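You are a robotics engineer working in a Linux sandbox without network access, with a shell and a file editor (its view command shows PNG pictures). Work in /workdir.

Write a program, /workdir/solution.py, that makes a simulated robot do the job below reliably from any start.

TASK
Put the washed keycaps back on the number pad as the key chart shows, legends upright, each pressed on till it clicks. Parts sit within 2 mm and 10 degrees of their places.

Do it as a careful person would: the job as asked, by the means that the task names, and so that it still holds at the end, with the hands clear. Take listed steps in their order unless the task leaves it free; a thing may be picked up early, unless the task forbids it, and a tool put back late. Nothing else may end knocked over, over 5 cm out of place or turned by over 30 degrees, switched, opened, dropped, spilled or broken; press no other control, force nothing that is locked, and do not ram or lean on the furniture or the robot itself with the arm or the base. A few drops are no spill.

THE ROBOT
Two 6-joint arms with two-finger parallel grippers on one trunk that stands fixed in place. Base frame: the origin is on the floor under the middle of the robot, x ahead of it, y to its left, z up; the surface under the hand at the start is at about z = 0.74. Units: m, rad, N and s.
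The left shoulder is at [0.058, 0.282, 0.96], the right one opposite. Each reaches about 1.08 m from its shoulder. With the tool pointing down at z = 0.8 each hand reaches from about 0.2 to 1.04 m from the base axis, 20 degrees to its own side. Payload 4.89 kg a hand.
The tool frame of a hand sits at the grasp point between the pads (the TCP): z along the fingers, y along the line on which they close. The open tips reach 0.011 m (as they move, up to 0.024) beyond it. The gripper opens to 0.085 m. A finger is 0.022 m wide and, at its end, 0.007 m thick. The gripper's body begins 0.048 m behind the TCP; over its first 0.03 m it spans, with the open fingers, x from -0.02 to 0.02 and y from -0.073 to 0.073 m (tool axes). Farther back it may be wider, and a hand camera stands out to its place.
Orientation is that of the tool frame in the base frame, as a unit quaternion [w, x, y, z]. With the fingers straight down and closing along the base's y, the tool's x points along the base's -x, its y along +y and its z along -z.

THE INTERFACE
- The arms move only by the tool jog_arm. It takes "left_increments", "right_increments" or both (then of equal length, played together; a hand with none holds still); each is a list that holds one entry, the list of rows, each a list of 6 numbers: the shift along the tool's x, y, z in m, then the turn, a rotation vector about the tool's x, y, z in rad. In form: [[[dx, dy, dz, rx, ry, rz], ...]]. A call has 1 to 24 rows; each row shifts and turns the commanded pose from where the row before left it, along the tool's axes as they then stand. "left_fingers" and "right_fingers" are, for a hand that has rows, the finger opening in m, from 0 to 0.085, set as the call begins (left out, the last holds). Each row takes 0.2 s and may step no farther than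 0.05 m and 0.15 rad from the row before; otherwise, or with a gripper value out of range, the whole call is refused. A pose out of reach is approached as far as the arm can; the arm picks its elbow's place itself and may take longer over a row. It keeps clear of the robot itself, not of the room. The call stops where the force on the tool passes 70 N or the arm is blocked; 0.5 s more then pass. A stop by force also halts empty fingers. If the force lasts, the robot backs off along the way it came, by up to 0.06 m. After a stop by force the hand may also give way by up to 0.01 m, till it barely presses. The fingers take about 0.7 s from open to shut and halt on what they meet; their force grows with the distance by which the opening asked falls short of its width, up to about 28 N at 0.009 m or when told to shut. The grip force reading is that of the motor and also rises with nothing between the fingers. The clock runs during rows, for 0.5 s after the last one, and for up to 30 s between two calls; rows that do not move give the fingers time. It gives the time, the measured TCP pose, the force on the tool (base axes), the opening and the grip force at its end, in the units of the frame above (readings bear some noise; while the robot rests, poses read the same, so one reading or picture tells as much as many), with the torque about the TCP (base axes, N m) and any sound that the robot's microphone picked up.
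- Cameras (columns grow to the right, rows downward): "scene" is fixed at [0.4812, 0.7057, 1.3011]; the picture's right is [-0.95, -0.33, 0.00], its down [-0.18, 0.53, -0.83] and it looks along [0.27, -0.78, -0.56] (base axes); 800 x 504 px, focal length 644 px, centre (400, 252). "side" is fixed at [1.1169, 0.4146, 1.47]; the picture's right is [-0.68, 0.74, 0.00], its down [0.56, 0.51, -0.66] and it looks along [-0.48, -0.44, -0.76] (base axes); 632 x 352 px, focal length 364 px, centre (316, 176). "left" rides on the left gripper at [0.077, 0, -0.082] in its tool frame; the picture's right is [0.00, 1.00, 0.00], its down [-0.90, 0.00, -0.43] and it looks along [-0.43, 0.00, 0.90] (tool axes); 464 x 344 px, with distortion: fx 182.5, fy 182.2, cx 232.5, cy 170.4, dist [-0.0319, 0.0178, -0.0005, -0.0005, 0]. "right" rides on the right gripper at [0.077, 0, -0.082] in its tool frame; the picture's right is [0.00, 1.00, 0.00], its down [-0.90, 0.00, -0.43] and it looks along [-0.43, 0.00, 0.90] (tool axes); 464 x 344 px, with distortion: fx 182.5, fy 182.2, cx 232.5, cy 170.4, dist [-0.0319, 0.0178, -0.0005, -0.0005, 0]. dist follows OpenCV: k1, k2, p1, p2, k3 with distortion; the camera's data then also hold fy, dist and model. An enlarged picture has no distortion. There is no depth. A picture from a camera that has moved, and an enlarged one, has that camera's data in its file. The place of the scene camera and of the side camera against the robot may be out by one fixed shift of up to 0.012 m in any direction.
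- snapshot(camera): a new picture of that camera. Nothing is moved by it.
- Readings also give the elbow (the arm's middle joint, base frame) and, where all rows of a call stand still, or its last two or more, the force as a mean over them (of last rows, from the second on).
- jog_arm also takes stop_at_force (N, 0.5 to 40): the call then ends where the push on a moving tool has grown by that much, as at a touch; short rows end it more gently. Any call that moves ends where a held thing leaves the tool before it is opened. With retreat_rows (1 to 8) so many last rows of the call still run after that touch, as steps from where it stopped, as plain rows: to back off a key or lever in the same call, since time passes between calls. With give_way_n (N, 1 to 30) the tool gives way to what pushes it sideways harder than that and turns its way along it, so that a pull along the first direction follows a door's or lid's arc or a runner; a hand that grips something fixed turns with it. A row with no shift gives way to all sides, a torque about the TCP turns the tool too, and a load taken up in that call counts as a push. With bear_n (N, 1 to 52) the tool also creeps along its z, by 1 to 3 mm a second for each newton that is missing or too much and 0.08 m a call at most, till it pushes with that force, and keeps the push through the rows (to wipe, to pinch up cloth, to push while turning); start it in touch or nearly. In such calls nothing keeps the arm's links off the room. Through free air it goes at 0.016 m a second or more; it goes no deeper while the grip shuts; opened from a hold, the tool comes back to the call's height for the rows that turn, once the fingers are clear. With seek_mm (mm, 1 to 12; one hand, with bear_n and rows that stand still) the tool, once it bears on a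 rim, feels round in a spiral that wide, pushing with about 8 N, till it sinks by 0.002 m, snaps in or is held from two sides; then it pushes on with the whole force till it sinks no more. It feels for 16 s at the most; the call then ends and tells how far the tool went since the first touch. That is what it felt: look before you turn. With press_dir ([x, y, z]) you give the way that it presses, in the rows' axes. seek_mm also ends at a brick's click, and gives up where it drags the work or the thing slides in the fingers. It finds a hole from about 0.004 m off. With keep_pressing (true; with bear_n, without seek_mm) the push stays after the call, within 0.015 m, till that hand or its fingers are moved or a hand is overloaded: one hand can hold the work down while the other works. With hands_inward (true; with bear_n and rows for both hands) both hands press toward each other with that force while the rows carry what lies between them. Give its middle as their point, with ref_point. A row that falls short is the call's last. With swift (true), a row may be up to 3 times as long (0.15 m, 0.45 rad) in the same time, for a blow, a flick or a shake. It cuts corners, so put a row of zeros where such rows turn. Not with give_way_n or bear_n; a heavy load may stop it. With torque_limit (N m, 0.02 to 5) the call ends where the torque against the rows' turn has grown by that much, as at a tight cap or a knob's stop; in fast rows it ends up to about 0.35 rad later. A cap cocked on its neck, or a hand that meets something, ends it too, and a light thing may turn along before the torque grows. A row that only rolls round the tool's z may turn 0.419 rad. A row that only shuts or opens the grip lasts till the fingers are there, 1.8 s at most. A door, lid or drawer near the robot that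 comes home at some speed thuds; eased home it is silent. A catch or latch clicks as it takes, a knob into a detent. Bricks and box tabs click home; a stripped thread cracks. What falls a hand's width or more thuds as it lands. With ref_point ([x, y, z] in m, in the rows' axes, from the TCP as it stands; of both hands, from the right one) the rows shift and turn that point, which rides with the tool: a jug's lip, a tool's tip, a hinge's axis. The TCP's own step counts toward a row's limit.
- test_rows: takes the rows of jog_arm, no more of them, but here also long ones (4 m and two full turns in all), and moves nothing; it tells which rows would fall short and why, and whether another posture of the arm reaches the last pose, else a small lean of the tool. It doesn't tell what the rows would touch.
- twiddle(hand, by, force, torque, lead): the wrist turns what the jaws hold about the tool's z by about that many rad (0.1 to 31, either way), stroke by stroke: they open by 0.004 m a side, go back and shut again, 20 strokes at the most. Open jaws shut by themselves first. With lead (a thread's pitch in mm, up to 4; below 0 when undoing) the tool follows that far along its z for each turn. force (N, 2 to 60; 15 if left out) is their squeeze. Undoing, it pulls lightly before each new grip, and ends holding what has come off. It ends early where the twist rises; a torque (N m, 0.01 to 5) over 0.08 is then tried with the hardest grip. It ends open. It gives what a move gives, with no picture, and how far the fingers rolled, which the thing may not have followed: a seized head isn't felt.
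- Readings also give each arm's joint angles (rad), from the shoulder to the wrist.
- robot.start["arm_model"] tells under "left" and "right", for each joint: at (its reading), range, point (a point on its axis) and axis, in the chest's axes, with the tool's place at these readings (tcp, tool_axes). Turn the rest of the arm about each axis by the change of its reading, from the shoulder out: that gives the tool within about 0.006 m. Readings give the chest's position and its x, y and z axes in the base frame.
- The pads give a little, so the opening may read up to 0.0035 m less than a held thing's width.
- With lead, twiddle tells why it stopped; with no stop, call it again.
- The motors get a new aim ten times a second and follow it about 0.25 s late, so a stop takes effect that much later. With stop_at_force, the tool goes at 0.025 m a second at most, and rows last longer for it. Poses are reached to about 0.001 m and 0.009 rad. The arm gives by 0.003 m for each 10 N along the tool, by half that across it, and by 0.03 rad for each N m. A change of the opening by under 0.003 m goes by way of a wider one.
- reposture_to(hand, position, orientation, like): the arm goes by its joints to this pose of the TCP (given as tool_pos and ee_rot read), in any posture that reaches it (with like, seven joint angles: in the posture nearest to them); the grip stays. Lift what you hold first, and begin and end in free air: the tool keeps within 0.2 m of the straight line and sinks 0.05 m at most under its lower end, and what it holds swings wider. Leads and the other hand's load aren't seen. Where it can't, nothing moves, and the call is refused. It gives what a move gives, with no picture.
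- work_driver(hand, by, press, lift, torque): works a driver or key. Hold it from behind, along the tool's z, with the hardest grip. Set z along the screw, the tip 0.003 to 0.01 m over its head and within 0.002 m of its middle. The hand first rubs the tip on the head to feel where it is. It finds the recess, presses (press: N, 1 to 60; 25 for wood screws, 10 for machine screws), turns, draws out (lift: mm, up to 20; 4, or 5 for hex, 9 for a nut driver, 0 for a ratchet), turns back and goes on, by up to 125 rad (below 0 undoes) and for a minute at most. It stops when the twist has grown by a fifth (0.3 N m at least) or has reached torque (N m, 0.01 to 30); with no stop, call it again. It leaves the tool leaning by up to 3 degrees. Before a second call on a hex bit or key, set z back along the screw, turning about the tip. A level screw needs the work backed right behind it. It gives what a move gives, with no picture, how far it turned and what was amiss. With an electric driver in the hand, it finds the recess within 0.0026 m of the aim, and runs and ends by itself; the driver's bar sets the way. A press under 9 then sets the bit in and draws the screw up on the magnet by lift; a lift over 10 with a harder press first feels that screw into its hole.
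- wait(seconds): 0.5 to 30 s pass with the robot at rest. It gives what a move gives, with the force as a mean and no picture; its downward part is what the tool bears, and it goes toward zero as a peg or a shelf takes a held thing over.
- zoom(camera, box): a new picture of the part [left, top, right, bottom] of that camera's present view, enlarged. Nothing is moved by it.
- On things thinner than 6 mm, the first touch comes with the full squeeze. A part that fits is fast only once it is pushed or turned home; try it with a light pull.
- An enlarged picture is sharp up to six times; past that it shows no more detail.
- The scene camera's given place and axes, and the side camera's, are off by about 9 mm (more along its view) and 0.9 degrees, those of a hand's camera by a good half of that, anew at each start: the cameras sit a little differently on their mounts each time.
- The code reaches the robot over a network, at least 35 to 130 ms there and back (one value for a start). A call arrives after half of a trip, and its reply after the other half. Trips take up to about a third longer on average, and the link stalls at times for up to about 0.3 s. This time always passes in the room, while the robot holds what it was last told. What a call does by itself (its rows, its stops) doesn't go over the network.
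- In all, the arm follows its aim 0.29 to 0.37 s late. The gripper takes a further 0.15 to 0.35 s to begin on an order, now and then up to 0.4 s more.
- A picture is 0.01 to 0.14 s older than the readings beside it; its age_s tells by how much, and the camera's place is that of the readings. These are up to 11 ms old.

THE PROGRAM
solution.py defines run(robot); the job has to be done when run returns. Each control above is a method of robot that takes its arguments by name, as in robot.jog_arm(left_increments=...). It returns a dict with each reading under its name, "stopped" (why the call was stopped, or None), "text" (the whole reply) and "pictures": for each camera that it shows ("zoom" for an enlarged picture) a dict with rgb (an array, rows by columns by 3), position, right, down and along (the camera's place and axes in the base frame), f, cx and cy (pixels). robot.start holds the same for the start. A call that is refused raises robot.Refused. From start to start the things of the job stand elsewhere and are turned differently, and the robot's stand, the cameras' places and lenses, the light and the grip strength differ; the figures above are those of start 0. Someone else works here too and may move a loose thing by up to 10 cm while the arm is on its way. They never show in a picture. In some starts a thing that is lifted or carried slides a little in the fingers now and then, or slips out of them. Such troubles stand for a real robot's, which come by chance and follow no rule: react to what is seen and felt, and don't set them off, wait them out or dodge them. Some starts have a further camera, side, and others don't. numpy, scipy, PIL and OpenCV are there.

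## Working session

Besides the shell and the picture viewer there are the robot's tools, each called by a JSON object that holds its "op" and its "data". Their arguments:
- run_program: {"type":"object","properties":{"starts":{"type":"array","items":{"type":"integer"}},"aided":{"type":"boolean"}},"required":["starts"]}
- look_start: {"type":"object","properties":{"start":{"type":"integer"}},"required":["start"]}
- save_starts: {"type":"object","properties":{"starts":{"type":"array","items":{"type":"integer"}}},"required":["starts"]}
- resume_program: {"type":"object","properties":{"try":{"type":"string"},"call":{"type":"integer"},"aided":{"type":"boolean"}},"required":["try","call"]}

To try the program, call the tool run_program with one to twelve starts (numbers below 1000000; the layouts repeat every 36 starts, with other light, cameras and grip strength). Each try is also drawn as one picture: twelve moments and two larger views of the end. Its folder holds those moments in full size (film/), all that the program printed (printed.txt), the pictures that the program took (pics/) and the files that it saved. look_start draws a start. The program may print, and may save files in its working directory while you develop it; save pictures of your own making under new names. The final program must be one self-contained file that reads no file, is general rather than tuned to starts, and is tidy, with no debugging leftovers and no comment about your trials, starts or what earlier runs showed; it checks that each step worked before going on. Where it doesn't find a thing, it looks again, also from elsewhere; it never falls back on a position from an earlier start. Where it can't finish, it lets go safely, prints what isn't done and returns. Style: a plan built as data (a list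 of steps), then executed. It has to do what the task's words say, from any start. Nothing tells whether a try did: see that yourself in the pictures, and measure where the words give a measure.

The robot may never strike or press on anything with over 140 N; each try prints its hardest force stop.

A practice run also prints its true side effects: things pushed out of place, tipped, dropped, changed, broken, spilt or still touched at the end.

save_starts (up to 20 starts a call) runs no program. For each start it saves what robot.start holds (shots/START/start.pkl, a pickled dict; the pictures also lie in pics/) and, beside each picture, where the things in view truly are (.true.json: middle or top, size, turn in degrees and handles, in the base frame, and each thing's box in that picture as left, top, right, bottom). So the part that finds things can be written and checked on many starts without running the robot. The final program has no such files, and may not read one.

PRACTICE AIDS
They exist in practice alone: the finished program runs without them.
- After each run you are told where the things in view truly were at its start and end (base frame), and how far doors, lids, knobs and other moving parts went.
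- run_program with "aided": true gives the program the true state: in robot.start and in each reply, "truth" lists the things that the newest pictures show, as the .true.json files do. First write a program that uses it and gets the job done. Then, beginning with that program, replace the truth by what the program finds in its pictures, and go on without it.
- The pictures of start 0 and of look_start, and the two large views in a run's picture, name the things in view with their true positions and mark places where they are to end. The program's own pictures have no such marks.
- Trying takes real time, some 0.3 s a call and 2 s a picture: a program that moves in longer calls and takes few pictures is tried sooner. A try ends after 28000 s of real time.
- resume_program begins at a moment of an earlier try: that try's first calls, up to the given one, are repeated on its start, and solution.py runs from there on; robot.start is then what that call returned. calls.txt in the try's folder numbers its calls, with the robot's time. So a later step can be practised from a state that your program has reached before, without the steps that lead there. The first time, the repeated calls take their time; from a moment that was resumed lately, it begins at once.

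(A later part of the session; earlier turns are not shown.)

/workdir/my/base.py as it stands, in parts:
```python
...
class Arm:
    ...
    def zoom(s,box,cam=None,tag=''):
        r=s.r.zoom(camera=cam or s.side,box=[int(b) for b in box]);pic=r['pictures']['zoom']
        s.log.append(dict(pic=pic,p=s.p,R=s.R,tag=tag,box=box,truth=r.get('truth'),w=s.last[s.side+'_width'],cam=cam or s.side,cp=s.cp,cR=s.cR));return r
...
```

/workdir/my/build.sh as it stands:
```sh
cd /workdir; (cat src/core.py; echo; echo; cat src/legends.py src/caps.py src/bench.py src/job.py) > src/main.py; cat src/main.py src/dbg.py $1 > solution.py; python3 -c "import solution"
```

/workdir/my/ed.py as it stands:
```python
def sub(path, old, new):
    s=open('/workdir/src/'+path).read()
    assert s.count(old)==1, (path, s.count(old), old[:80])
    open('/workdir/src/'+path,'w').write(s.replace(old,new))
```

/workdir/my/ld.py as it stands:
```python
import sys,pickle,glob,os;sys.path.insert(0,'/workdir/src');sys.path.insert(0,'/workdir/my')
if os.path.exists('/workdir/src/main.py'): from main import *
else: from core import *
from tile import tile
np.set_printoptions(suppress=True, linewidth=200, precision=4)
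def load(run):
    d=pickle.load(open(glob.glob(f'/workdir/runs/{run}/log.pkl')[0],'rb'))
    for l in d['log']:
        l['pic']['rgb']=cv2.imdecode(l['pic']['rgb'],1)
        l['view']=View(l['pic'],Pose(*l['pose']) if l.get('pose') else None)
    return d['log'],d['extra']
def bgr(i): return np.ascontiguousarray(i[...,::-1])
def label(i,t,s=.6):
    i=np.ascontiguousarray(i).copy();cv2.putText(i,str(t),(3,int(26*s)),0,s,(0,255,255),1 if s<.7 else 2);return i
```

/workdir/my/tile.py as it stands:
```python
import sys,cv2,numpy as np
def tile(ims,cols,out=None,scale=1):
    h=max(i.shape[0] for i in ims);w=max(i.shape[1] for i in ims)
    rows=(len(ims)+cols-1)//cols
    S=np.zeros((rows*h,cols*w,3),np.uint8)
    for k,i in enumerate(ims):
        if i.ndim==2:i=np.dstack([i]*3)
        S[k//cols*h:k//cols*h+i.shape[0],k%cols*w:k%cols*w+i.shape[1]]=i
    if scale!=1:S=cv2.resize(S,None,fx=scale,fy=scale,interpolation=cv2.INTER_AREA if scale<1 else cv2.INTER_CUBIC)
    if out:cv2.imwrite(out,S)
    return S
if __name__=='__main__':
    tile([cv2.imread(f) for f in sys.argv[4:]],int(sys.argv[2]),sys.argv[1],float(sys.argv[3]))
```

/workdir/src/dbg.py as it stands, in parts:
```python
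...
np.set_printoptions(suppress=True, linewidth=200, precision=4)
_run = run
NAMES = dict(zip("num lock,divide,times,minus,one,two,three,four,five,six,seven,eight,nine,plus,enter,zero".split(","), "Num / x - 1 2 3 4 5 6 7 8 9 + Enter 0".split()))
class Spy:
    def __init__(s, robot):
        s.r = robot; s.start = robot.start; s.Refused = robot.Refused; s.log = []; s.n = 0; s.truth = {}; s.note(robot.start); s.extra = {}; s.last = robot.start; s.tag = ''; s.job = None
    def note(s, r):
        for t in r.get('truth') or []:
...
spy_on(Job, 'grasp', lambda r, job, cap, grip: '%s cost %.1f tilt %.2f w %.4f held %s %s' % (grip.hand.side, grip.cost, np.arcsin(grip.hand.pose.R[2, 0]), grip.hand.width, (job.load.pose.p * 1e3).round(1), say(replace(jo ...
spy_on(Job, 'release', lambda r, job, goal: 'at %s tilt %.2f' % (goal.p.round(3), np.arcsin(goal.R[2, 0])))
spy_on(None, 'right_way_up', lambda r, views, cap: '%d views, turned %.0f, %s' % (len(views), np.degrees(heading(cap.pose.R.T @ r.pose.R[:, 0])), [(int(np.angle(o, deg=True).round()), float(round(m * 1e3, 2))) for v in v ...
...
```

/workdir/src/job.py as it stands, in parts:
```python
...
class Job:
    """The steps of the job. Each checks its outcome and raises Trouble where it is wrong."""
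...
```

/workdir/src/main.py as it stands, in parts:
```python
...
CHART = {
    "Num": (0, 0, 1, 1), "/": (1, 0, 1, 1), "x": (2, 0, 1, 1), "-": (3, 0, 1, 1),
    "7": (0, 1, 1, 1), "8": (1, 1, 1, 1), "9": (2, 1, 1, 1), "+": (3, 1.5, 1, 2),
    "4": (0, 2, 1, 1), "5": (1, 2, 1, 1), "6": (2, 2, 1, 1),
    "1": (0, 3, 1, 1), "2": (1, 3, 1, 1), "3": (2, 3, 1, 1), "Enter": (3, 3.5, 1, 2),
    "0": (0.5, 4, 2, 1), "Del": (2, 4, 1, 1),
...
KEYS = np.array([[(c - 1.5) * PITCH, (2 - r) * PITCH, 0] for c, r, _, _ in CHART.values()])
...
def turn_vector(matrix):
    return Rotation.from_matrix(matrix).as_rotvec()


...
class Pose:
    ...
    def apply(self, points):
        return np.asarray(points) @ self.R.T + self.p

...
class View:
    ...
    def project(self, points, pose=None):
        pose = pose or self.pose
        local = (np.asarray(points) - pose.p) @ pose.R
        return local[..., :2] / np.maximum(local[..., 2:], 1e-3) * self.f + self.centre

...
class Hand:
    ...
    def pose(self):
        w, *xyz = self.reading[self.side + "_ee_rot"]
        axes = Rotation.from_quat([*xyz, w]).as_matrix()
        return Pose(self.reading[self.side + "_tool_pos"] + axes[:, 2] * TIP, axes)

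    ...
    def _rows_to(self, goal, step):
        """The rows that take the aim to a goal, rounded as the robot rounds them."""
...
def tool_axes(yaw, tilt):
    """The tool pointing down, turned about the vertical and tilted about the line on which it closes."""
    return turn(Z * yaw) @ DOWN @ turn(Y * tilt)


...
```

```bash
cd /workdir/my && python3 - <<'E'
from ed import sub
sub('dbg.py',"lambda r, job, goal: 'at","lambda r, job, goal, *a: 'at")
sub('dbg.py',"_run = run\n","""_run = run
_print = print
def print(*a):
    with open('debug.txt', 'a') as f: _print(*a, file=f)
    if a[0].startswith(('All key', 'Not done')): _print(*a)
""")
E
cat > t2.py <<'E'
from ld import *
ims=[]
for run,nm in (('015_start9','3'),('015_start8','3')):
    L,extra=load(run)
    sv=[l for l in L if 'look_down' in l['stack']][:6]
    for l in sv[3:]:
        im=bgr(l['view'].rgb).copy(); t=L[-1]['truth'][nm]
        px=l['view'].project(t['centre']); cv2.circle(im,tuple(int(v) for v in px),20,(0,0,255),1)
        ims.append(label(im,(l['n'],l['cam'],px.round().tolist())))
tile(ims,3,'o.png')
E
python3 t2.py; grep -h -B2 -A3 "sits_on_stem / " ../runs/015_start10/printed.txt | cut -c1-200; grep -h "run/put_on_stem" ../runs/01[45]*/printed.txt | cut -c1-150
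```

```text
   92 right_way_up 2 views, turned -0, [(-90, 0.01), (0, -0.02), (90, 0.07), (180, 0.07)]
   96 grasp left cost 0.4 tilt 0.18 w 0.0150 held [ 0.   0.  -1.9] / at [0.853 0.336 0.746] lean 0 | true-est [ 0.6 -0.2 -0.2] yaw 0 tilt 1
   102 find_legend put_on_stem/sits_on_stem / 0.99 shift [-0.5 -0.1 -0.1] yaw 7 w 0.0206 true-est [-0.1  0.5  0.8] yaw 7 tilt 0
   106 find_legend inspect/sits_on_stem / 0.98 shift [ 0.1 -0.   0. ] yaw 7 w 0.0403 true-est [-0.1  0.5 -0.2] yaw 7 tilt 0
   111 right_way_up 2 views, turned 0, [(90, 0.53), (0, 0.0), (180, 0.05), (-90, -0.48)]
   116 grasp left cost 0.1 tilt -0.00 w 0.0155 held [-0.5 -0.  -5. ] x at [ 0.75  -0.057  0.746] lean 0 | true-est [-0.8 -0.2 -0.2] yaw -0 tilt 1
   131 right_way_up 2 views, turned 0, [(90, 1.59), (0, -0.03), (180, 0.1), (-90, -1.52)]
   355 find_legend run/put_on_stem - 0.79 shift [-0.4 -0.2  0. ] yaw 1 w 0.0155 true-est [-0.2  0.2  0.7] yaw 0 tilt 1
   155 find_legend run/put_on_stem - 0.72 shift [ 0.  -0.2 -0. ] yaw -0 w 0.0151 true-est [ 0.4 -0.3  0.1] yaw -1 tilt 1
   137 find_legend run/put_on_stem - 0.79 shift [-0.4 -0.1 -0. ] yaw 1 w 0.0153 true-est [ 0.1 -0.8  0.5] yaw 0 tilt 1
   82 find_legend run/put_on_stem Num 0.73 shift [0.1 0.3 0. ] yaw 0 w 0.0153 true-est [-0.2 -0.2  0. ] yaw 1 tilt 1
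   102 find_legend run/put_on_stem / 0.76 shift [-0.4 -0.1  0. ] yaw 0 w 0.0153 true-est [ 0.6 -0.4 -0.4] yaw 0 tilt 1
   98 find_legend run/put_on_stem / 0.78 shift [ 0.1 -0.2 -0. ] yaw 1 w 0.0157 true-est [-0.   0.5 -0. ] yaw 0 tilt 1
```

View /workdir/my/o.png

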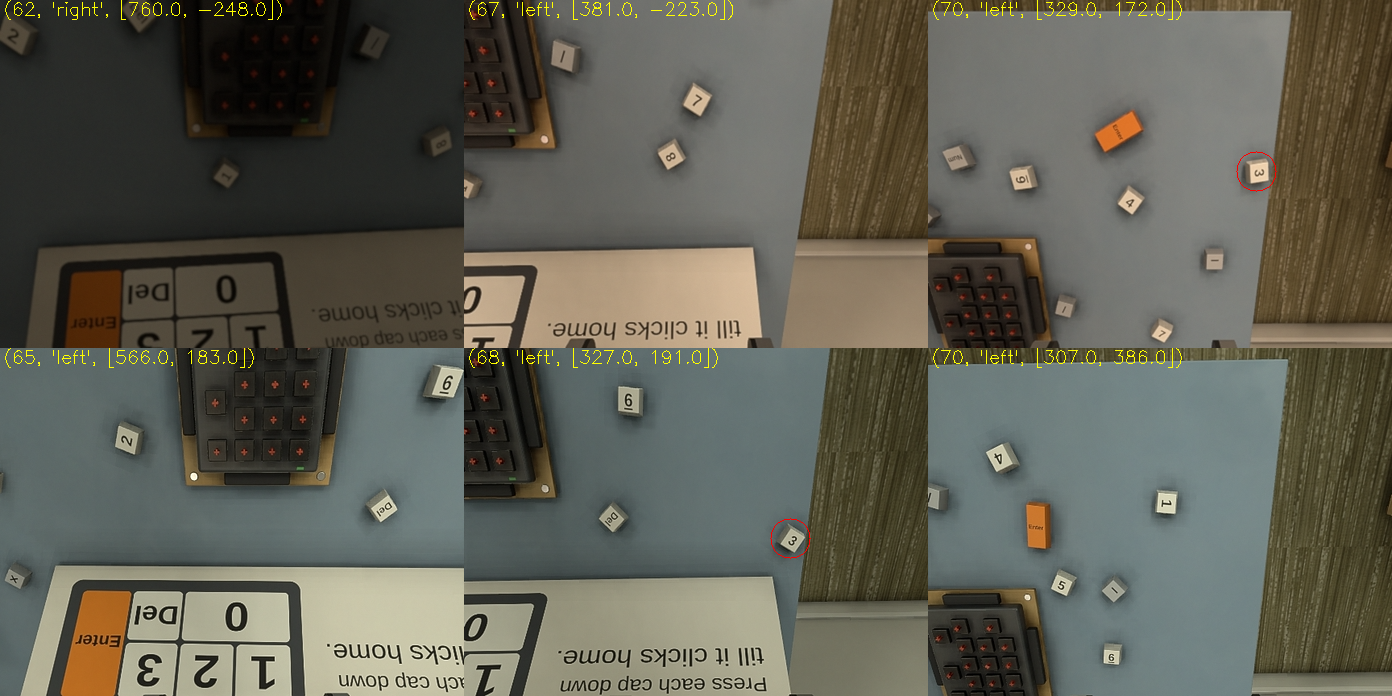

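```bash
cd /workdir/my && cat > yaws.py <<'E'
import sys,pickle,glob,numpy as np
from scipy.spatial.transform import Rotation as Ro
np.set_printoptions(suppress=True, linewidth=200, precision=2)
rows=[]
for f in sorted(sum((glob.glob(f'/workdir/runs/{a}*/log.pkl') for a in sys.argv[1:]),[])):
    L=pickle.load(open(f,'rb'))['log']
    P=[l for l in L if 'put_on_stem' in l['stack']]
    for a,b in zip(P,P[1:]):
        if a['tag']==b['tag'] and b['n']-a['n']<=5 and a['tag']!='Del':
            pad=np.degrees(np.arctan2(a['state']['pad'][1][1,0],a['state']['pad'][1][0,0]))
            ta,tb=a['truth'][a['tag']],b['truth'][a['tag']]; s=a['cam']
            w,*xyz=a['reading'][s+'_ee_rot'];R=Ro.from_quat([*xyz,w]).as_matrix()
            tip=np.array(a['reading'][s+'_tool_pos'])+R[:,2]*.024
            d=(np.array(ta['centre'])+[0,0,.006]-tip)@R*1e3
            rows.append((f.split('/')[3],a['tag'],s,ta['yaw']-pad,tb['yaw']-pad,R[2,0],a['reading'][s+'_width']*1e3,d,ta['tilt'],np.degrees(np.arctan2(R[1,1],R[0,1]))-pad))
y=np.array([r[4] for r in rows]);t=np.array([abs(r[5]) for r in rows]);dz=np.array([r[7][2] for r in rows]);w=np.array([r[6] for r in rows])
print(len(y),np.bincount(abs(y).round().astype(int)))
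for lo,hi in((0,.03),(.03,.1),(.1,.15),(.15,.3)): m=(t>=lo)&(t<hi);print('tilt',lo,m.sum(),np.sqrt((y[m]**2).mean()).round(2))
for lo,hi in((-9,-5),(-5,-4.3),(-4.3,-3.5),(-3.5,-2.7),(-2.7,0)): m=(dz>=lo)&(dz<hi);print('dz',lo,m.sum(),np.sqrt((y[m]**2).mean()).round(2))
for r in rows:
    if abs(r[4])>2.5: print(r[0],r[1],r[2],'before %.0f after %.0f tilt %.2f w %.1f'%r[3:7],r[7],r[8],round(r[9]))
E
python3 yaws.py 014 015
```

```text
156 [105  35  11   2   0   0   1   1   0   0   0   0   0   0   0   0   0   0   0   0   0   0   0   0   0   0   0   0   0   0   0   0   0   0   0   0   0   0   0   0   0   0   0   0   0   0   0   0   0
   0   0   0   0   0   0   0   0   0   0   0   0   0   0   0   0   0   0   0   0   0   0   0   0   0   0   0   0   0   0   0   0   0   0   0   0   0   0   0   0   0   0   0   1]
tilt 0 122 8.37
tilt 0.03 13 0.96
tilt 0.1 10 2.04
tilt 0.15 11 2.35
dz -9 37 0.95
dz -5 46 0.59
dz -4.3 49 13.17
dz -3.5 18 1.0
dz -2.7 6 3.81
015_start0 2 left before 1 after -3 tilt -0.00 w 15.9 [ 0.73 -0.42 -4.3 ] 1 270
015_start10 / left before 0 after 7 tilt 0.19 w 15.0 [ 0.19 -0.17 -1.88] 1 270
015_start10 - left before 0 after 92 tilt 0.00 w 15.3 [-0.83  0.07 -4.1 ] 1 90
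015_start10 9 left before 0 after 3 tilt -0.18 w 15.4 [-0.93  0.3  -2.77] 1 180
015_start10 + right before 0 after 6 tilt 0.12 w 15.0 [ 0.51 -0.28 -2.68] 1 0
```

```bash
cd /workdir/my && sed -n 12,22p ../runs/015_start10/printed.txt | cut -c1-220; cat > t3.py <<'E'
from ld import *
ims=[]
L,extra=load('015_start10')
for l in L:
    if 'put_on_stem' in l['stack'] and l['tag'] in '/-+': ims.append(label(bgr(l['view'].rgb),(l['n'],l['tag'])))
L,extra=load('015_start1')
for l in L:
    if l['n']==155: ims.append(label(bgr(l['view'].rgb),(l['n'],l['tag'])))
tile(ims,3,'o.png')
E
python3 t3.py
```

```text
   131 right_way_up 2 views, turned 0, [(90, 1.59), (0, -0.03), (180, 0.1), (-90, -1.52)]
   135 grasp left cost 0.0 tilt 0.00 w 0.0153 held [-0.1 -0.  -3.6] - at [0.76  0.04  0.746] lean 0 | true-est [ 0.1  0.5 -0.2] yaw -0 tilt 1
   137 find_legend run/put_on_stem - 0.79 shift [-0.4 -0.1 -0. ] yaw 1 w 0.0153 true-est [ 0.1 -0.8  0.5] yaw 0 tilt 1
   141 find_legend put_on_stem/sits_on_stem - 0.34 shift [ 4.5 -0.5 -0. ] yaw -3 w 0.0210 true-est [ 58.9 -31.4 -25.2] yaw 92 tilt 0
put_on_stem - did not work: the cap does not sit on its stem
   144 find_legend recover/sits_on_stem - 0.35 shift [ 0.7 -2.3 -0. ] yaw -5 w 0.0400 true-est [ 58.9 -31.4 -25.2] yaw 92 tilt 0
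   151 right_way_up 2 views, turned -0, [(90, 1.57), (0, -0.06), (180, 0.09), (-90, -1.53)]
   155 grasp left cost 0.1 tilt -0.06 w 0.0151 held [-0.7 -0.  -3.6] - at [0.917 0.081 0.746] lean 0 | true-est [ 0.1  0.3 -0.2] yaw 0 tilt 2
   169 grasp left cost 0.0 tilt -0.00 w 0.0150 held [ 0.2  0.  -3.9] 7 at [0.886 0.287 0.746] lean 0 | true-est [-0.1  0.4 -0.2] yaw -0 tilt 0
   183 grasp left cost 0.3 tilt -0.12 w 0.0152 held [-0.8 -0.  -3.4] 8 at [ 0.809 -0.143  0.746] lean 0 | true-est [ 0.3 -0.5 -0.2] yaw 0 tilt 1
   197 grasp left cost 0.6 tilt -0.18 w 0.0154 held [-0.6 -0.  -3.5] 9 at [ 0.852 -0.105  0.746] lean 0 | true-est [ 0.5 -0.6 -0.2] yaw 0 tilt 0
```

View /workdir/my/o.png

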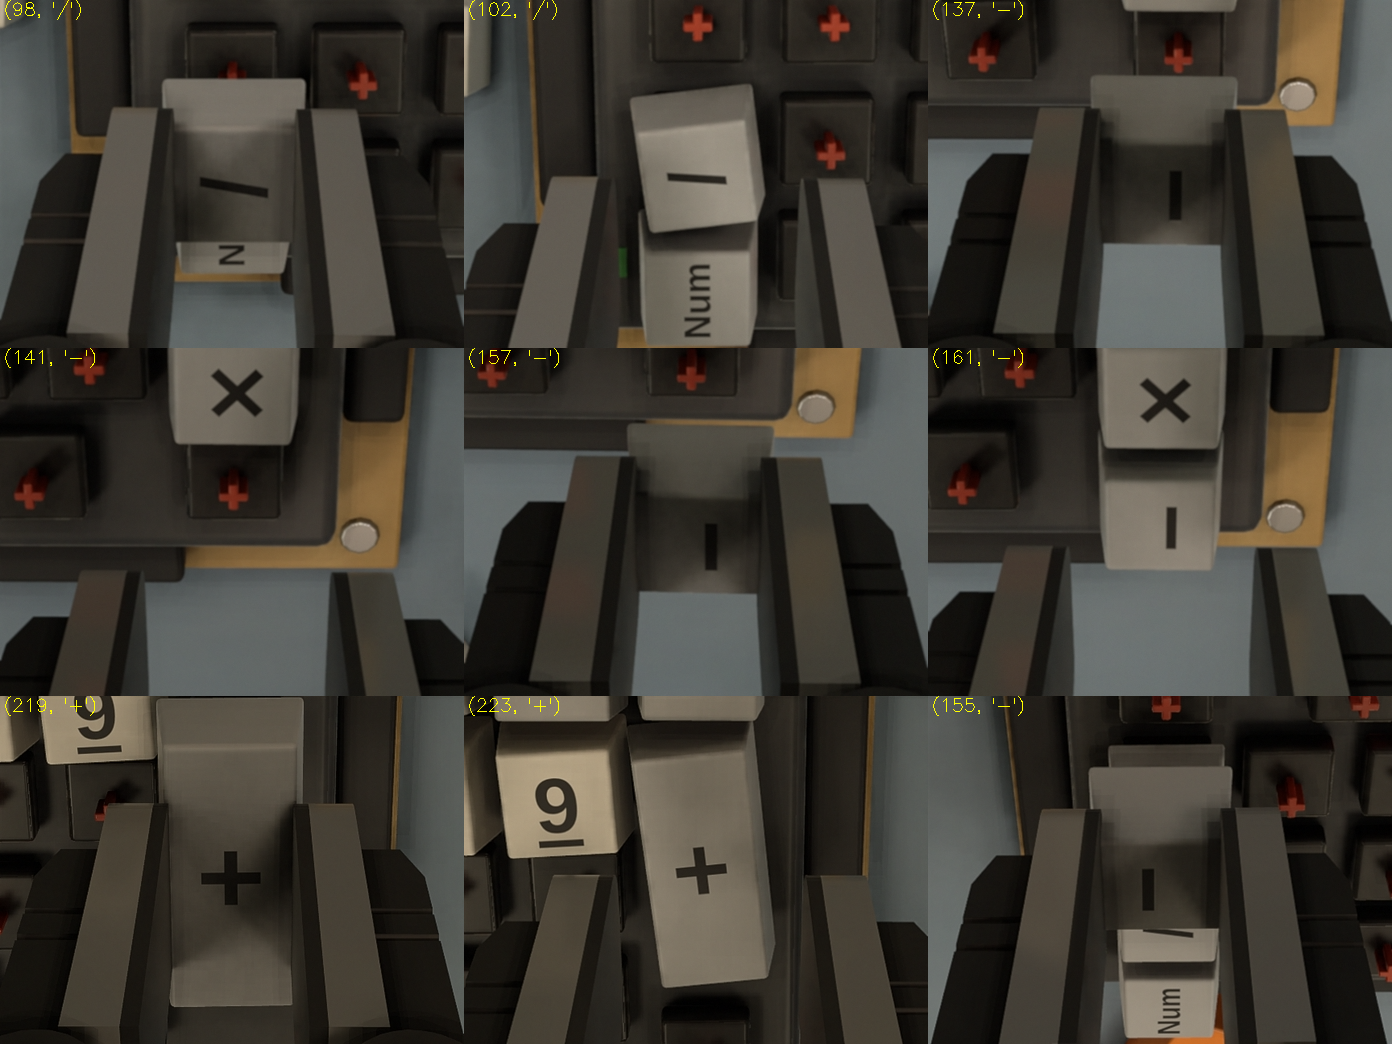

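```bash
cd /workdir && sed -n 136,142p runs/015_start10/calls.txt | cut -c1-260; cat > src/exp6.py <<'E'
def _run(robot):
    def show(tag):
        r = robot.snapshot(camera='left'); t = SPY.truth.get('-'); _print(tag, t and (t['centre'], t['yaw'], t['tilt'], t['n']))
    _print({k: v for k, v in robot.start.items() if k in ('left_tool_pos', 'left_force', 'left_width', 'clock', 'left_mean force')})
    show('start')
    r = robot.wait(seconds=1); show('waited')
E
sh my/build.sh src/exp6.py
```

```text
136 220.2 s jog_arm
137 220.3 s zoom
138 222.6 s jog_arm
139 224.0 s jog_arm
140 225.2 s jog_arm
141 225.3 s zoom
142 226.5 s jog_arm
```

{"op": "resume_program", "data": {"try": "015_start10", "call": 139, "aided": true}}

```text
start 10: the program ran to its end; ended at 226 s after 3 calls; force stops 0; side effects: none; picture: runs/016_start10/film.png
truly, at the start (base frame, m): num lock keycap middle [0.722, 0.07, 0.746], turned -145.0 degrees; divide keycap middle [0.854, 0.336, 0.746], turned 174.0 degrees; times keycap middle [0.751, -0.058, 0.746], turned 49.0 degrees; minus keycap middle [0.76, 0.039, 0.746], turned -3.0 degrees; one keycap middle [0.845, 0.293, 0.746], turned 139.0 degrees; two keycap middle [0.923, -0.06, 0.746], turned 22.0 degrees; three keycap middle [0.801, 0.031, 0.746], turned 108.0 degrees; four keycap middle [0.774, 0.343, 0.746], turned -139.0 degrees; five keycap middle [0.696, 0.344, 0.746], turned -102.0 degrees; six keycap middle [0.765, 0.26, 0.746], turned 178.0 degrees; seven keycap middle [0.886, 0.287, 0.746], turned 144.0 degrees; eight keycap middle [0.808, -0.144, 0.746], turned -131.0 degrees; nine keycap middle [0.852, -0.106, 0.746], turned -140.0 degrees; plus keycap middle [0.868, -0.051, 0.746],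 turned 27.0 degrees; enter keycap middle [0.663, 0.262, 0.746], turned 53.0 degrees; zero keycap middle [0.666, 0.201, 0.746], turned 132.0 degrees
truly, at the end (base frame, m): num lock keycap middle [0.858, 0.169, 0.771], turned -90.0 degrees; divide keycap middle [0.858, 0.15, 0.771], turned -83.0 degrees; times keycap middle [0.858, 0.13, 0.771], turned -90.0 degrees; minus keycap middle [0.917, 0.08, 0.746], turned 2.0 degrees; one keycap middle [0.845, 0.293, 0.746], turned 139.0 degrees; two keycap middle [0.923, -0.06, 0.746], turned 22.0 degrees; three keycap middle [0.801, 0.031, 0.746], turned 108.0 degrees; four keycap middle [0.774, 0.343, 0.746], turned -139.0 degrees; five keycap middle [0.696, 0.344, 0.746], turned -102.0 degrees; six keycap middle [0.765, 0.26, 0.746], turned 178.0 degrees; seven keycap middle [0.886, 0.287, 0.746], turned 144.0 degrees; eight keycap middle [0.808, -0.144, 0.746], turned -131.0 degrees; nine keycap middle [0.852, -0.106, 0.746], turned -140.0 degrees; plus keycap middle [0.868, -0.051, 0.746], turned 27.0 degrees; enter keycap middle [0.663, 0.262, 0.746], turned 53.0 degrees; zero keycap middle [0.666, 0.201, 0.746], turned 132.0 degrees
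{'clock': 224.0, 'left_tool_pos': [0.8594, 0.1082, 0.8005], 'left_force': [0.0, 0.4, -0.4], 'left_mean force': [-0.09, 0.46, 1.55], 'left_width': 0.0209}
start ([0.917, 0.08, 0.746], 2.0, 0, 1)
waited ([0.917, 0.08, 0.746], 2.0, 0, 3)
```

```bash
cd /workdir/my && cat > t4.py <<'E'
from ld import *
L,extra=load('015_start10')
for l in L:
    if 'put_on_stem' in l['stack'] and l['n']<180:
        s=l['cam'];w,*xyz=l['reading'][s+'_ee_rot'];R=Rotation.from_quat([*xyz,w]).as_matrix()
        seat=Pose(*l['state']['pad']).apply(KEYS[list(CHART).index(l['tag'])])
        print(l['n'],l['tag'],l['reading'][s+'_tool_pos'],'tip-seat',((np.array(l['reading'][s+'_tool_pos'])+R[:,2]*.024-seat)*1e3).round(1),'cap-seat',((l['truth'][l['tag']]['centre']-seat)*1e3).round(1),l['reading'].get(s+'_mean force'))
E
python3 t4.py
```

```text
80 Num [0.8582, 0.1675, 0.8251] tip-seat [ 0.2 -1.1 60.9] cap-seat [-1.1 -1.6 58.8] None
84 Num [0.8589, 0.1672, 0.8235] tip-seat [ 0.9 -1.4 59.3] cap-seat [-0.1  0.4 31.8] None
98 / [0.8579, 0.1533, 0.8247] tip-seat [-0.3 -0.7 60.9] cap-seat [-0.1 -0.5 56.8] None
102 / [0.8567, 0.153, 0.8245] tip-seat [-1.5 -1.  60.7] cap-seat [-0.1  0.5 31.8] None
119 x [0.8578, 0.1293, 0.8259] tip-seat [-0.4 -1.3 61.7] cap-seat [-0.1 -1.5 60.8] [-0.06, -0.09, -0.15]
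123 x [0.8596, 0.1312, 0.8243] tip-seat [ 1.5  0.6 60.1] cap-seat [-0.1 -0.5 31.8] None
137 - [0.8559, 0.1148, 0.8259] tip-seat [-2.1  3.4 61.7] cap-seat [-2.1  2.6 59.8] None
141 - [0.8587, 0.1092, 0.8231] tip-seat [ 0.8 -2.3 58.9] cap-seat [ 58.9 -31.4   5.8] None
157 - [0.8599, 0.1127, 0.8254] tip-seat [ 1.7 -0.2 61.2] cap-seat [ 1.9 -0.4 58.8] None
161 - [0.8582, 0.1161, 0.8235] tip-seat [ 0.2  3.2 59.3] cap-seat [-0.1 -0.4 31.8] None
171 7 [0.8391, 0.1677, 0.8259] tip-seat [-0.  -0.8 61.7] cap-seat [-0.  -0.6 58.8] None
175 7 [0.8393, 0.1665, 0.8234] tip-seat [ 0.2 -2.1 59.2] cap-seat [-0.   0.4 31.8] None
```

```bash
cd /workdir && cat > src/exp6.py <<'E'
def _run(robot):
    _print(robot.start['clock'], robot.start['left_tool_pos'], robot.start['left_ee_rot'])
    for i in range(3):
        r = robot.zoom(camera='left', box=[100, 100, 200, 175]); _print(r['pictures']['zoom']['position'], r.get('clock'), r.get('left_tool_pos'), r['pictures']['zoom'].get('age_s'))
    for i in range(3):
        r = robot.wait(seconds=0.5); _print(r['clock'], r['left_tool_pos'], r['left_ee_rot'])
    r = robot.jog_arm(left_increments=[[[0.0] * 6]]); _print(r['clock'], r['left_tool_pos'], r['left_ee_rot'])
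    for rest in (0, 1, 2, 3, 4, 6):
        for sg in (1, -1):
            r = robot.jog_arm(left_increments=[[[0, 0.035 * sg, 0, 0, 0, 0]] * 3 + [[0.0] * 6] * rest]); p = np.array(r['left_tool_pos'])
            r = robot.wait(seconds=2); _print(rest, (p - r['left_tool_pos']) * 1e3)
E
sh my/build.sh src/exp6.py
```

```text
(no output)
```

{"op": "resume_program", "data": {"try": "015_start10", "call": 136, "aided": true}}

```text
start 10: the program crashed; ended at 220 s after 1 calls; force stops 0; side effects: np key minus is still touched; picture: runs/017_start10/film.png
truly, at the start (base frame, m): num lock keycap middle [0.722, 0.07, 0.746], turned -145.0 degrees; divide keycap middle [0.854, 0.336, 0.746], turned 174.0 degrees; times keycap middle [0.751, -0.058, 0.746], turned 49.0 degrees; minus keycap middle [0.76, 0.039, 0.746], turned -3.0 degrees; one keycap middle [0.845, 0.293, 0.746], turned 139.0 degrees; two keycap middle [0.923, -0.06, 0.746], turned 22.0 degrees; three keycap middle [0.801, 0.031, 0.746], turned 108.0 degrees; four keycap middle [0.774, 0.343, 0.746], turned -139.0 degrees; five keycap middle [0.696, 0.344, 0.746], turned -102.0 degrees; six keycap middle [0.765, 0.26, 0.746], turned 178.0 degrees; seven keycap middle [0.886, 0.287, 0.746], turned 144.0 degrees; eight keycap middle [0.808, -0.144, 0.746], turned -131.0 degrees; nine keycap middle [0.852, -0.106, 0.746], turned -140.0 degrees; plus keycap middle [0.868, -0.051, 0.746], turned 27.0 degrees; enter keycap middle [0.663, 0.262, 0.746], turned 53.0 degrees; zero keycap middle [0.666, 0.201, 0.746], turned 132.0 degrees
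truly, at the end (base frame, m): num lock keycap middle [0.858, 0.169, 0.771], turned -90.0 degrees; divide keycap middle [0.858, 0.15, 0.771], turned -83.0 degrees; times keycap middle [0.858, 0.13, 0.771], turned -90.0 degrees; minus keycap middle [0.856, 0.114, 0.8], turned -90.0 degrees; one keycap middle [0.845, 0.293, 0.746], turned 139.0 degrees; two keycap middle [0.923, -0.06, 0.746], turned 22.0 degrees; three keycap middle [0.801, 0.031, 0.746], turned 108.0 degrees; four keycap middle [0.774, 0.343, 0.746], turned -139.0 degrees; five keycap middle [0.696, 0.344, 0.746], turned -102.0 degrees; six keycap middle [0.765, 0.26, 0.746], turned 178.0 degrees; seven keycap middle [0.886, 0.287, 0.746], turned 144.0 degrees; eight keycap middle [0.808, -0.144, 0.746], turned -131.0 degrees; nine keycap middle [0.852, -0.106, 0.746], turned -140.0 degrees; plus keycap middle [0.868, -0.051, 0.746], turned 27.0 degrees; enter keycap middle [0.663, 0.262, 0.746], turned 53.0 degrees; zero keycap middle [0.666, 0.201, 0.746], turned 132.0 degrees
220.2 [0.8558, 0.1148, 0.8261] [0.0, 0.708, 0.706, 0.001]
Traceback (most recent call last):
  File "solution.py", line 1301, in run
    try: _run(SPY)
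         ~~~~^^^^^
  File "solution.py", line 1344, in _run
    r = robot.zoom(camera='left', box=[100, 100, 200, 175]); _print(r['pictures']['zoom']['position'], r.get('clock'), r.get('left_tool_pos'), r['pictures']['zoom'].get('age_s'))
  File "solution.py", line 1289, in call
    b = s.job.bench
        ^^^^^^^^^^^
AttributeError: 'NoneType' object has no attribute 'bench'
```

```bash
cd /workdir && sed -i 's/^def _run(robot):/def _run(robot):\n    robot = robot.r/' src/exp6.py && sh my/build.sh src/exp6.py
```

```text
(no output)
```

{"op": "resume_program", "data": {"try": "015_start10", "call": 136, "aided": true}}

```text
start 10: the program ran to its end; ended at 280 s after 31 calls; force stops 0; side effects: np key minus is still touched; picture: runs/018_start10/film.png
truly, at the start (base frame, m): num lock keycap middle [0.722, 0.07, 0.746], turned -145.0 degrees; divide keycap middle [0.854, 0.336, 0.746], turned 174.0 degrees; times keycap middle [0.751, -0.058, 0.746], turned 49.0 degrees; minus keycap middle [0.76, 0.039, 0.746], turned -3.0 degrees; one keycap middle [0.845, 0.293, 0.746], turned 139.0 degrees; two keycap middle [0.923, -0.06, 0.746], turned 22.0 degrees; three keycap middle [0.801, 0.031, 0.746], turned 108.0 degrees; four keycap middle [0.774, 0.343, 0.746], turned -139.0 degrees; five keycap middle [0.696, 0.344, 0.746], turned -102.0 degrees; six keycap middle [0.765, 0.26, 0.746], turned 178.0 degrees; seven keycap middle [0.886, 0.287, 0.746], turned 144.0 degrees; eight keycap middle [0.808, -0.144, 0.746], turned -131.0 degrees; nine keycap middle [0.852, -0.106, 0.746], turned -140.0 degrees; plus keycap middle [0.868, -0.051, 0.746], turned 27.0 degrees; enter keycap middle [0.663, 0.262, 0.746], turned 53.0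 degrees; zero keycap middle [0.666, 0.201, 0.746], turned 132.0 degrees
truly, at the end (base frame, m): num lock keycap middle [0.858, 0.169, 0.771], turned -90.0 degrees; divide keycap middle [0.858, 0.15, 0.771], turned -83.0 degrees; times keycap middle [0.858, 0.13, 0.771], turned -90.0 degrees; minus keycap middle [0.82, 0.113, 0.794], turned -90.0 degrees; one keycap middle [0.845, 0.293, 0.746], turned 139.0 degrees; two keycap middle [0.923, -0.06, 0.746], turned 22.0 degrees; three keycap middle [0.801, 0.031, 0.746], turned 108.0 degrees; four keycap middle [0.774, 0.343, 0.746], turned -139.0 degrees; five keycap middle [0.696, 0.344, 0.746], turned -102.0 degrees; six keycap middle [0.765, 0.26, 0.746], turned 178.0 degrees; seven keycap middle [0.886, 0.287, 0.746], turned 144.0 degrees; eight keycap middle [0.808, -0.144, 0.746], turned -131.0 degrees; nine keycap middle [0.852, -0.106, 0.746], turned -140.0 degrees; plus keycap middle [0.868, -0.051, 0.746], turned 27.0 degrees; enter keycap middle [0.663, 0.262, 0.746], turned 53.0 degrees; zero keycap middle [0.666, 0.201, 0.746], turned 132.0 degrees
220.2 [0.8558, 0.1148, 0.8261] [0.0, 0.708, 0.706, 0.001]
[0.8557 0.1915 0.908 ] None None 0.089
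[0.8556 0.1914 0.908 ] None None 0.106
[0.8556 0.1914 0.908 ] None None 0.097
221.7 [0.8557, 0.1145, 0.8262] [0.0, 0.708, 0.706, 0.001]
222.8 [0.8557, 0.1145, 0.8262] [0.0, 0.708, 0.706, 0.001]
223.9 [0.8557, 0.1146, 0.8262] [0.0, 0.708, 0.706, 0.001]
224.9 [0.8557, 0.1146, 0.8262] [0.0, 0.708, 0.706, 0.001]
0 [-0.1 -0.1  0.1]
0 [-0.2  0.2 -0.1]
1 [-0.3  0.  -0.3]
1 [-0.1  0.1  0.1]
2 [-0.1  0.   0. ]
2 [-0.2  0.   0. ]
3 [-0.1  0.  -0.1]
3 [0. 0. 0.]
4 [0. 0. 0.]
4 [0. 0. 0.]
6 [0. 0. 0.]
6 [ 0.   0.  -0.1]
```

```bash
cd /workdir && cat > src/exp6.py <<'E'
def _run(robot):
    robot = robot.r; p0 = np.array(robot.start['left_tool_pos'])
    def go(row, n=1, **k):
        r = robot.jog_arm(left_increments=[[row + [0, 0, 0]] * n], **k); _print(row, n, ((r['left_tool_pos'] - p0) * 1e3).round(1), r['left_ee_rot'], r['left_joint angles'])
    _print(robot.start['text'][:150], robot.start['left_joint angles'])
    for d in (0.0002, 0.001, 0.002, 0.004, 0.004): go([0, 0, d])
    go([0, 0, -0.0112])
    for i in range(2):
        go([0.02, 0, 0]); go([-0.02, 0, 0]); go([-0.02, 0, 0]); go([0.02, 0, 0])
E
sh my/build.sh src/exp6.py
```

```text
(no output)
```

{"op": "resume_program", "data": {"try": "015_start10", "call": 136}}

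```text
start 10: the program ran to its end; ended at 235 s after 14 calls; force stops 0; side effects: np key minus is still touched; picture: runs/019_start10/film.png
truly, at the start (base frame, m): num lock keycap middle [0.722, 0.07, 0.746], turned -145.0 degrees; divide keycap middle [0.854, 0.336, 0.746], turned 174.0 degrees; times keycap middle [0.751, -0.058, 0.746], turned 49.0 degrees; minus keycap middle [0.76, 0.039, 0.746], turned -3.0 degrees; one keycap middle [0.845, 0.293, 0.746], turned 139.0 degrees; two keycap middle [0.923, -0.06, 0.746], turned 22.0 degrees; three keycap middle [0.801, 0.031, 0.746], turned 108.0 degrees; four keycap middle [0.774, 0.343, 0.746], turned -139.0 degrees; five keycap middle [0.696, 0.344, 0.746], turned -102.0 degrees; six keycap middle [0.765, 0.26, 0.746], turned 178.0 degrees; seven keycap middle [0.886, 0.287, 0.746], turned 144.0 degrees; eight keycap middle [0.808, -0.144, 0.746], turned -131.0 degrees; nine keycap middle [0.852, -0.106, 0.746], turned -140.0 degrees; plus keycap middle [0.868, -0.051, 0.746], turned 27.0 degrees; enter keycap middle [0.663, 0.262, 0.746], turned 53.0 degrees; zero keycap middle [0.666, 0.201, 0.746], turned 132.0 degrees
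truly, at the end (base frame, m): num lock keycap middle [0.858, 0.169, 0.771], turned -90.0 degrees; divide keycap middle [0.858, 0.15, 0.771], turned -83.0 degrees; times keycap middle [0.858, 0.13, 0.771], turned -90.0 degrees; minus keycap middle [0.857, 0.112, 0.798], turned -90.0 degrees; one keycap middle [0.845, 0.293, 0.746], turned 139.0 degrees; two keycap middle [0.923, -0.06, 0.746], turned 22.0 degrees; three keycap middle [0.801, 0.031, 0.746], turned 108.0 degrees; four keycap middle [0.774, 0.343, 0.746], turned -139.0 degrees; five keycap middle [0.696, 0.344, 0.746], turned -102.0 degrees; six keycap middle [0.765, 0.26, 0.746], turned 178.0 degrees; seven keycap middle [0.886, 0.287, 0.746], turned 144.0 degrees; eight keycap middle [0.808, -0.144, 0.746], turned -131.0 degrees; nine keycap middle [0.852, -0.106, 0.746], turned -140.0 degrees; plus keycap middle [0.868, -0.051, 0.746], turned 27.0 degrees; enter keycap middle [0.663, 0.262, 0.746], turned 53.0 degrees; zero keycap middle [0.666, 0.201, 0.746], turned 132.0 degrees
clock: 220.2
left_tool_pos: [0.8558, 0.1148, 0.8261]
left_ee_rot: [0.0, 0.708, 0.706, 0.001]
left_force: [0.0, 0.4, -0.4]
left_moment: [0.01, 0.04, 0. [0.209, 1.033, 0.0, 0.82, 1.855, 1.574, -1.363]
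[0, 0, 0.0002] 1 [ 0.8 -1.4 -1.2] [0.0, 0.708, 0.706, 0.001] [0.211, 1.038, 0.0, 0.813, 1.854, 1.574, -1.361]
[0, 0, 0.001] 1 [ 1.1 -1.4 -2. ] [0.0, 0.708, 0.706, 0.001] [0.211, 1.04, 0.0, 0.815, 1.855, 1.574, -1.361]
[0, 0, 0.002] 1 [ 1.  -2.6 -5.1] [0.0, 0.708, 0.706, 0.001] [0.211, 1.044, 0.0, 0.815, 1.861, 1.574, -1.36]
[0, 0, 0.004] 1 [ 1.1 -2.6 -8.6] [0.001, 0.708, 0.706, 0.002] [0.211, 1.047, 0.0, 0.817, 1.866, 1.574, -1.36]
[0, 0, 0.004] 1 [  2.2  -2.1 -13. ] [0.0, 0.708, 0.706, 0.001] [0.211, 1.054, 0.0, 0.815, 1.871, 1.574, -1.361]
[0, 0, -0.0112] 1 [ 2.  -3.  -2.7] [0.0, 0.708, 0.706, 0.001] [0.213, 1.045, 0.0, 0.805, 1.852, 1.574, -1.36]
[0.02, 0, 0] 1 [ 2.1 16.9 -3.5] [0.001, 0.708, 0.706, 0.002] [0.188, 1.025, 0.0, 0.848, 1.874, 1.573, -1.384]
[-0.02, 0, 0] 1 [ 1.6 -3.5 -3.7] [-0.001, 0.708, 0.706, 0.002] [0.213, 1.045, 0.0, 0.806, 1.854, 1.574, -1.36]
[-0.02, 0, 0] 1 [  2.4 -24.1  -2.7] [-0.001, 0.708, 0.706, 0.002] [0.236, 1.072, 0.0, 0.752, 1.826, 1.574, -1.335]
[0.02, 0, 0] 1 [ 2.4 -4.2 -1.7] [0.0, 0.708, 0.706, 0.001] [0.213, 1.045, 0.0, 0.801, 1.848, 1.573, -1.36]
[0.02, 0, 0] 1 [ 2.4 16.2 -2. ] [0.001, 0.708, 0.706, 0.002] [0.19, 1.025, 0.0, 0.845, 1.871, 1.573, -1.382]
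[-0.02, 0, 0] 1 [ 1.  -2.2 -2.1] [-0.001, 0.708, 0.706, 0.002] [0.211, 1.042, 0.0, 0.812, 1.854, 1.574, -1.36]
[-0.02, 0, 0] 1 [  0.7 -23.2  -1.7] [0.0, 0.708, 0.706, 0.001] [0.236, 1.065, 0.0, 0.763, 1.829, 1.574, -1.337]
[0.02, 0, 0] 1 [ 1.3 -3.1 -1.4] [0.0, 0.708, 0.706, 0.001] [0.213, 1.042, 0.0, 0.808, 1.852, 1.573, -1.36]
```

```bash
cd /workdir && cat > src/exp6.py <<'E'
def _run(robot):
    job = Job(robot); h = job.arms[0]; job.active = h; rng = np.random.default_rng(1); robot = robot.r
    def go(goal, tail):
        rows = list(h._rows_to(goal, 0.035)) + tail
        for i in range(0, len(rows), 24): h.reading = robot.jog_arm(left_increments=[rows[i:i + 24]])
        return np.r_[(h.pose.p - h.aim.p) * 1e3, np.degrees(turn_vector(h.pose.R @ h.aim.R.T))]
    def dither(d, n): return [[0, 0, -d, 0, 0, 0], [0, 0, d, 0, 0, 0]] * n
    for name, tail in (('none', []), ('zero1', [[0.] * 6]), ('zero4', [[0.] * 6] * 4), ('d.1x1', dither(.0001, 1)), ('d.1x2', dither(.0001, 2)), ('d1x2', dither(.001, 2))):
        E = np.array([go(Pose(rng.uniform([.68, 0, .83], [.85, .2, .86]), tool_axes(rng.uniform(-1, 1), 0)), tail) for _ in range(16)])
        _print(name, 'rms', np.sqrt((E ** 2).mean(0)).round(2), 'max', abs(E).max(0).round(2))
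E
sh my/build.sh src/exp6.py
```

```text
(no output)
```

{"op": "run_program", "data": {"starts": [10,3], "aided": true}}

```text
start 10: the program ran to its end; ended at 245 s after 96 calls; force stops 0; side effects: none; picture: runs/020_start10/film.png
truly, at the start (base frame, m): num lock keycap middle [0.722, 0.07, 0.746], turned -145.0 degrees; divide keycap middle [0.854, 0.336, 0.746], turned 174.0 degrees; times keycap middle [0.751, -0.058, 0.746], turned 49.0 degrees; minus keycap middle [0.76, 0.039, 0.746], turned -3.0 degrees; one keycap middle [0.845, 0.293, 0.746], turned 139.0 degrees; two keycap middle [0.923, -0.06, 0.746], turned 22.0 degrees; three keycap middle [0.801, 0.031, 0.746], turned 108.0 degrees; four keycap middle [0.774, 0.343, 0.746], turned -139.0 degrees; five keycap middle [0.696, 0.344, 0.746], turned -102.0 degrees; six keycap middle [0.765, 0.26, 0.746], turned 178.0 degrees; seven keycap middle [0.886, 0.287, 0.746], turned 144.0 degrees; eight keycap middle [0.808, -0.144, 0.746], turned -131.0 degrees; nine keycap middle [0.852, -0.106, 0.746], turned -140.0 degrees; plus keycap middle [0.868, -0.051, 0.746], turned 27.0 degrees; enter keycap middle [0.663, 0.262, 0.746], turned 53.0 degrees; zero keycap middle [0.666, 0.201, 0.746], turned 132.0 degrees
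truly, at the end (base frame, m): num lock keycap middle [0.722, 0.07, 0.746], turned -145.0 degrees; divide keycap middle [0.854, 0.336, 0.746], turned 174.0 degrees; times keycap middle [0.751, -0.058, 0.746], turned 49.0 degrees; minus keycap middle [0.76, 0.039, 0.746], turned -3.0 degrees; one keycap middle [0.845, 0.293, 0.746], turned 139.0 degrees; two keycap middle [0.923, -0.06, 0.746], turned 22.0 degrees; three keycap middle [0.801, 0.031, 0.746], turned 108.0 degrees; four keycap middle [0.774, 0.343, 0.746], turned -139.0 degrees; five keycap middle [0.696, 0.344, 0.746], turned -102.0 degrees; six keycap middle [0.765, 0.26, 0.746], turned 178.0 degrees; seven keycap middle [0.886, 0.287, 0.746], turned 144.0 degrees; eight keycap middle [0.808, -0.144, 0.746], turned -131.0 degrees; nine keycap middle [0.852, -0.106, 0.746], turned -140.0 degrees; plus keycap middle [0.868, -0.051, 0.746], turned 27.0 degrees; enter keycap middle [0.663, 0.262, 0.746], turned 53.0 degrees; zero keycap middle [0.666, 0.201, 0.746], turned 132.0 degrees
none rms [1.23 0.59 1.07 0.16 0.17 0.14] max [2.89 1.46 2.2  0.24 0.28 0.27]
zero1 rms [1.08 0.82 1.21 0.12 0.14 0.17] max [2.89 1.83 3.   0.22 0.24 0.3 ]
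zero4 rms [0.83 1.22 1.29 0.15 0.13 0.15] max [2.44 2.57 3.   0.31 0.23 0.3 ]
d.1x1 rms [0.61 0.53 0.65 0.16 0.12 0.16] max [1.2  1.08 1.6  0.26 0.21 0.26]
d.1x2 rms [0.61 0.57 0.8  0.13 0.13 0.22] max [1.45 1.11 2.   0.26 0.26 0.39]
d1x2 rms [0.72 0.51 0.5  0.15 0.15 0.27] max [1.78 0.94 1.1  0.31 0.29 0.46]

start 3: the program ran to its end; ended at 239 s after 96 calls; force stops 0; side effects: none; picture: runs/020_start3/film.png
truly, at the start (base frame, m): num lock keycap middle [0.533, 0.372, 0.746], turned -109.0 degrees; divide keycap middle [0.559, 0.579, 0.746], turned -156.0 degrees; times keycap middle [0.59, 0.401, 0.746], turned 95.0 degrees; minus keycap middle [0.661, 0.42, 0.746], turned 166.0 degrees; one keycap middle [0.552, 0.424, 0.746], turned 158.0 degrees; two keycap middle [0.684, 0.488, 0.746], turned 24.0 degrees; three keycap middle [0.456, 0.47, 0.746], turned -44.0 degrees; four keycap middle [0.682, 0.316, 0.746], turned 18.0 degrees; five keycap middle [0.786, 0.382, 0.746], turned -4.0 degrees; six keycap middle [0.417, 0.619, 0.746], turned 10.0 degrees; seven keycap middle [0.666, 0.629, 0.746], turned -110.0 degrees; eight keycap middle [0.627, 0.371, 0.746], turned 41.0 degrees; nine keycap middle [0.691, 0.363, 0.746], turned 171.0 degrees; plus keycap middle [0.73, 0.454, 0.746], turned 106.0 degrees; enter keycap middle [0.421, 0.499, 0.746], turned 110.0 degrees; zero keycap middle [0.49, 0.539, 0.746], turned 175.0 degrees
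truly, at the end (base frame, m): num lock keycap middle [0.533, 0.372, 0.746], turned -109.0 degrees; divide keycap middle [0.559, 0.579, 0.746], turned -156.0 degrees; times keycap middle [0.59, 0.401, 0.746], turned 95.0 degrees; minus keycap middle [0.661, 0.42, 0.746], turned 166.0 degrees; one keycap middle [0.552, 0.424, 0.746], turned 158.0 degrees; two keycap middle [0.684, 0.488, 0.746], turned 24.0 degrees; three keycap middle [0.456, 0.47, 0.746], turned -44.0 degrees; four keycap middle [0.682, 0.316, 0.746], turned 18.0 degrees; five keycap middle [0.786, 0.382, 0.746], turned -4.0 degrees; six keycap middle [0.417, 0.619, 0.746], turned 10.0 degrees; seven keycap middle [0.666, 0.629, 0.746], turned -110.0 degrees; eight keycap middle [0.627, 0.371, 0.746], turned 41.0 degrees; nine keycap middle [0.691, 0.363, 0.746], turned 171.0 degrees; plus keycap middle [0.73, 0.454, 0.746], turned 106.0 degrees; enter keycap middle [0.421, 0.499, 0.746], turned 110.0 degrees; zero keycap middle [0.49, 0.539, 0.746], turned 175.0 degrees
none rms [0.53 0.44 0.49 0.16 0.22 0.15] max [0.93 0.96 1.3  0.33 0.32 0.28]
zero1 rms [0.68 0.49 0.38 0.16 0.09 0.1 ] max [1.33 0.96 0.8  0.26 0.22 0.22]
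zero4 rms [0.59 0.45 0.49 0.12 0.16 0.11] max [1.3  0.94 0.8  0.25 0.31 0.27]
d.1x1 rms [0.37 0.36 0.18 0.15 0.13 0.12] max [0.8  0.71 0.5  0.24 0.23 0.32]
d.1x2 rms [0.3  0.35 0.32 0.15 0.16 0.23] max [0.78 0.62 0.5  0.26 0.32 0.44]
d1x2 rms [0.3  0.39 0.39 0.17 0.13 0.21] max [0.56 0.98 0.6  0.25 0.25 0.38]
```

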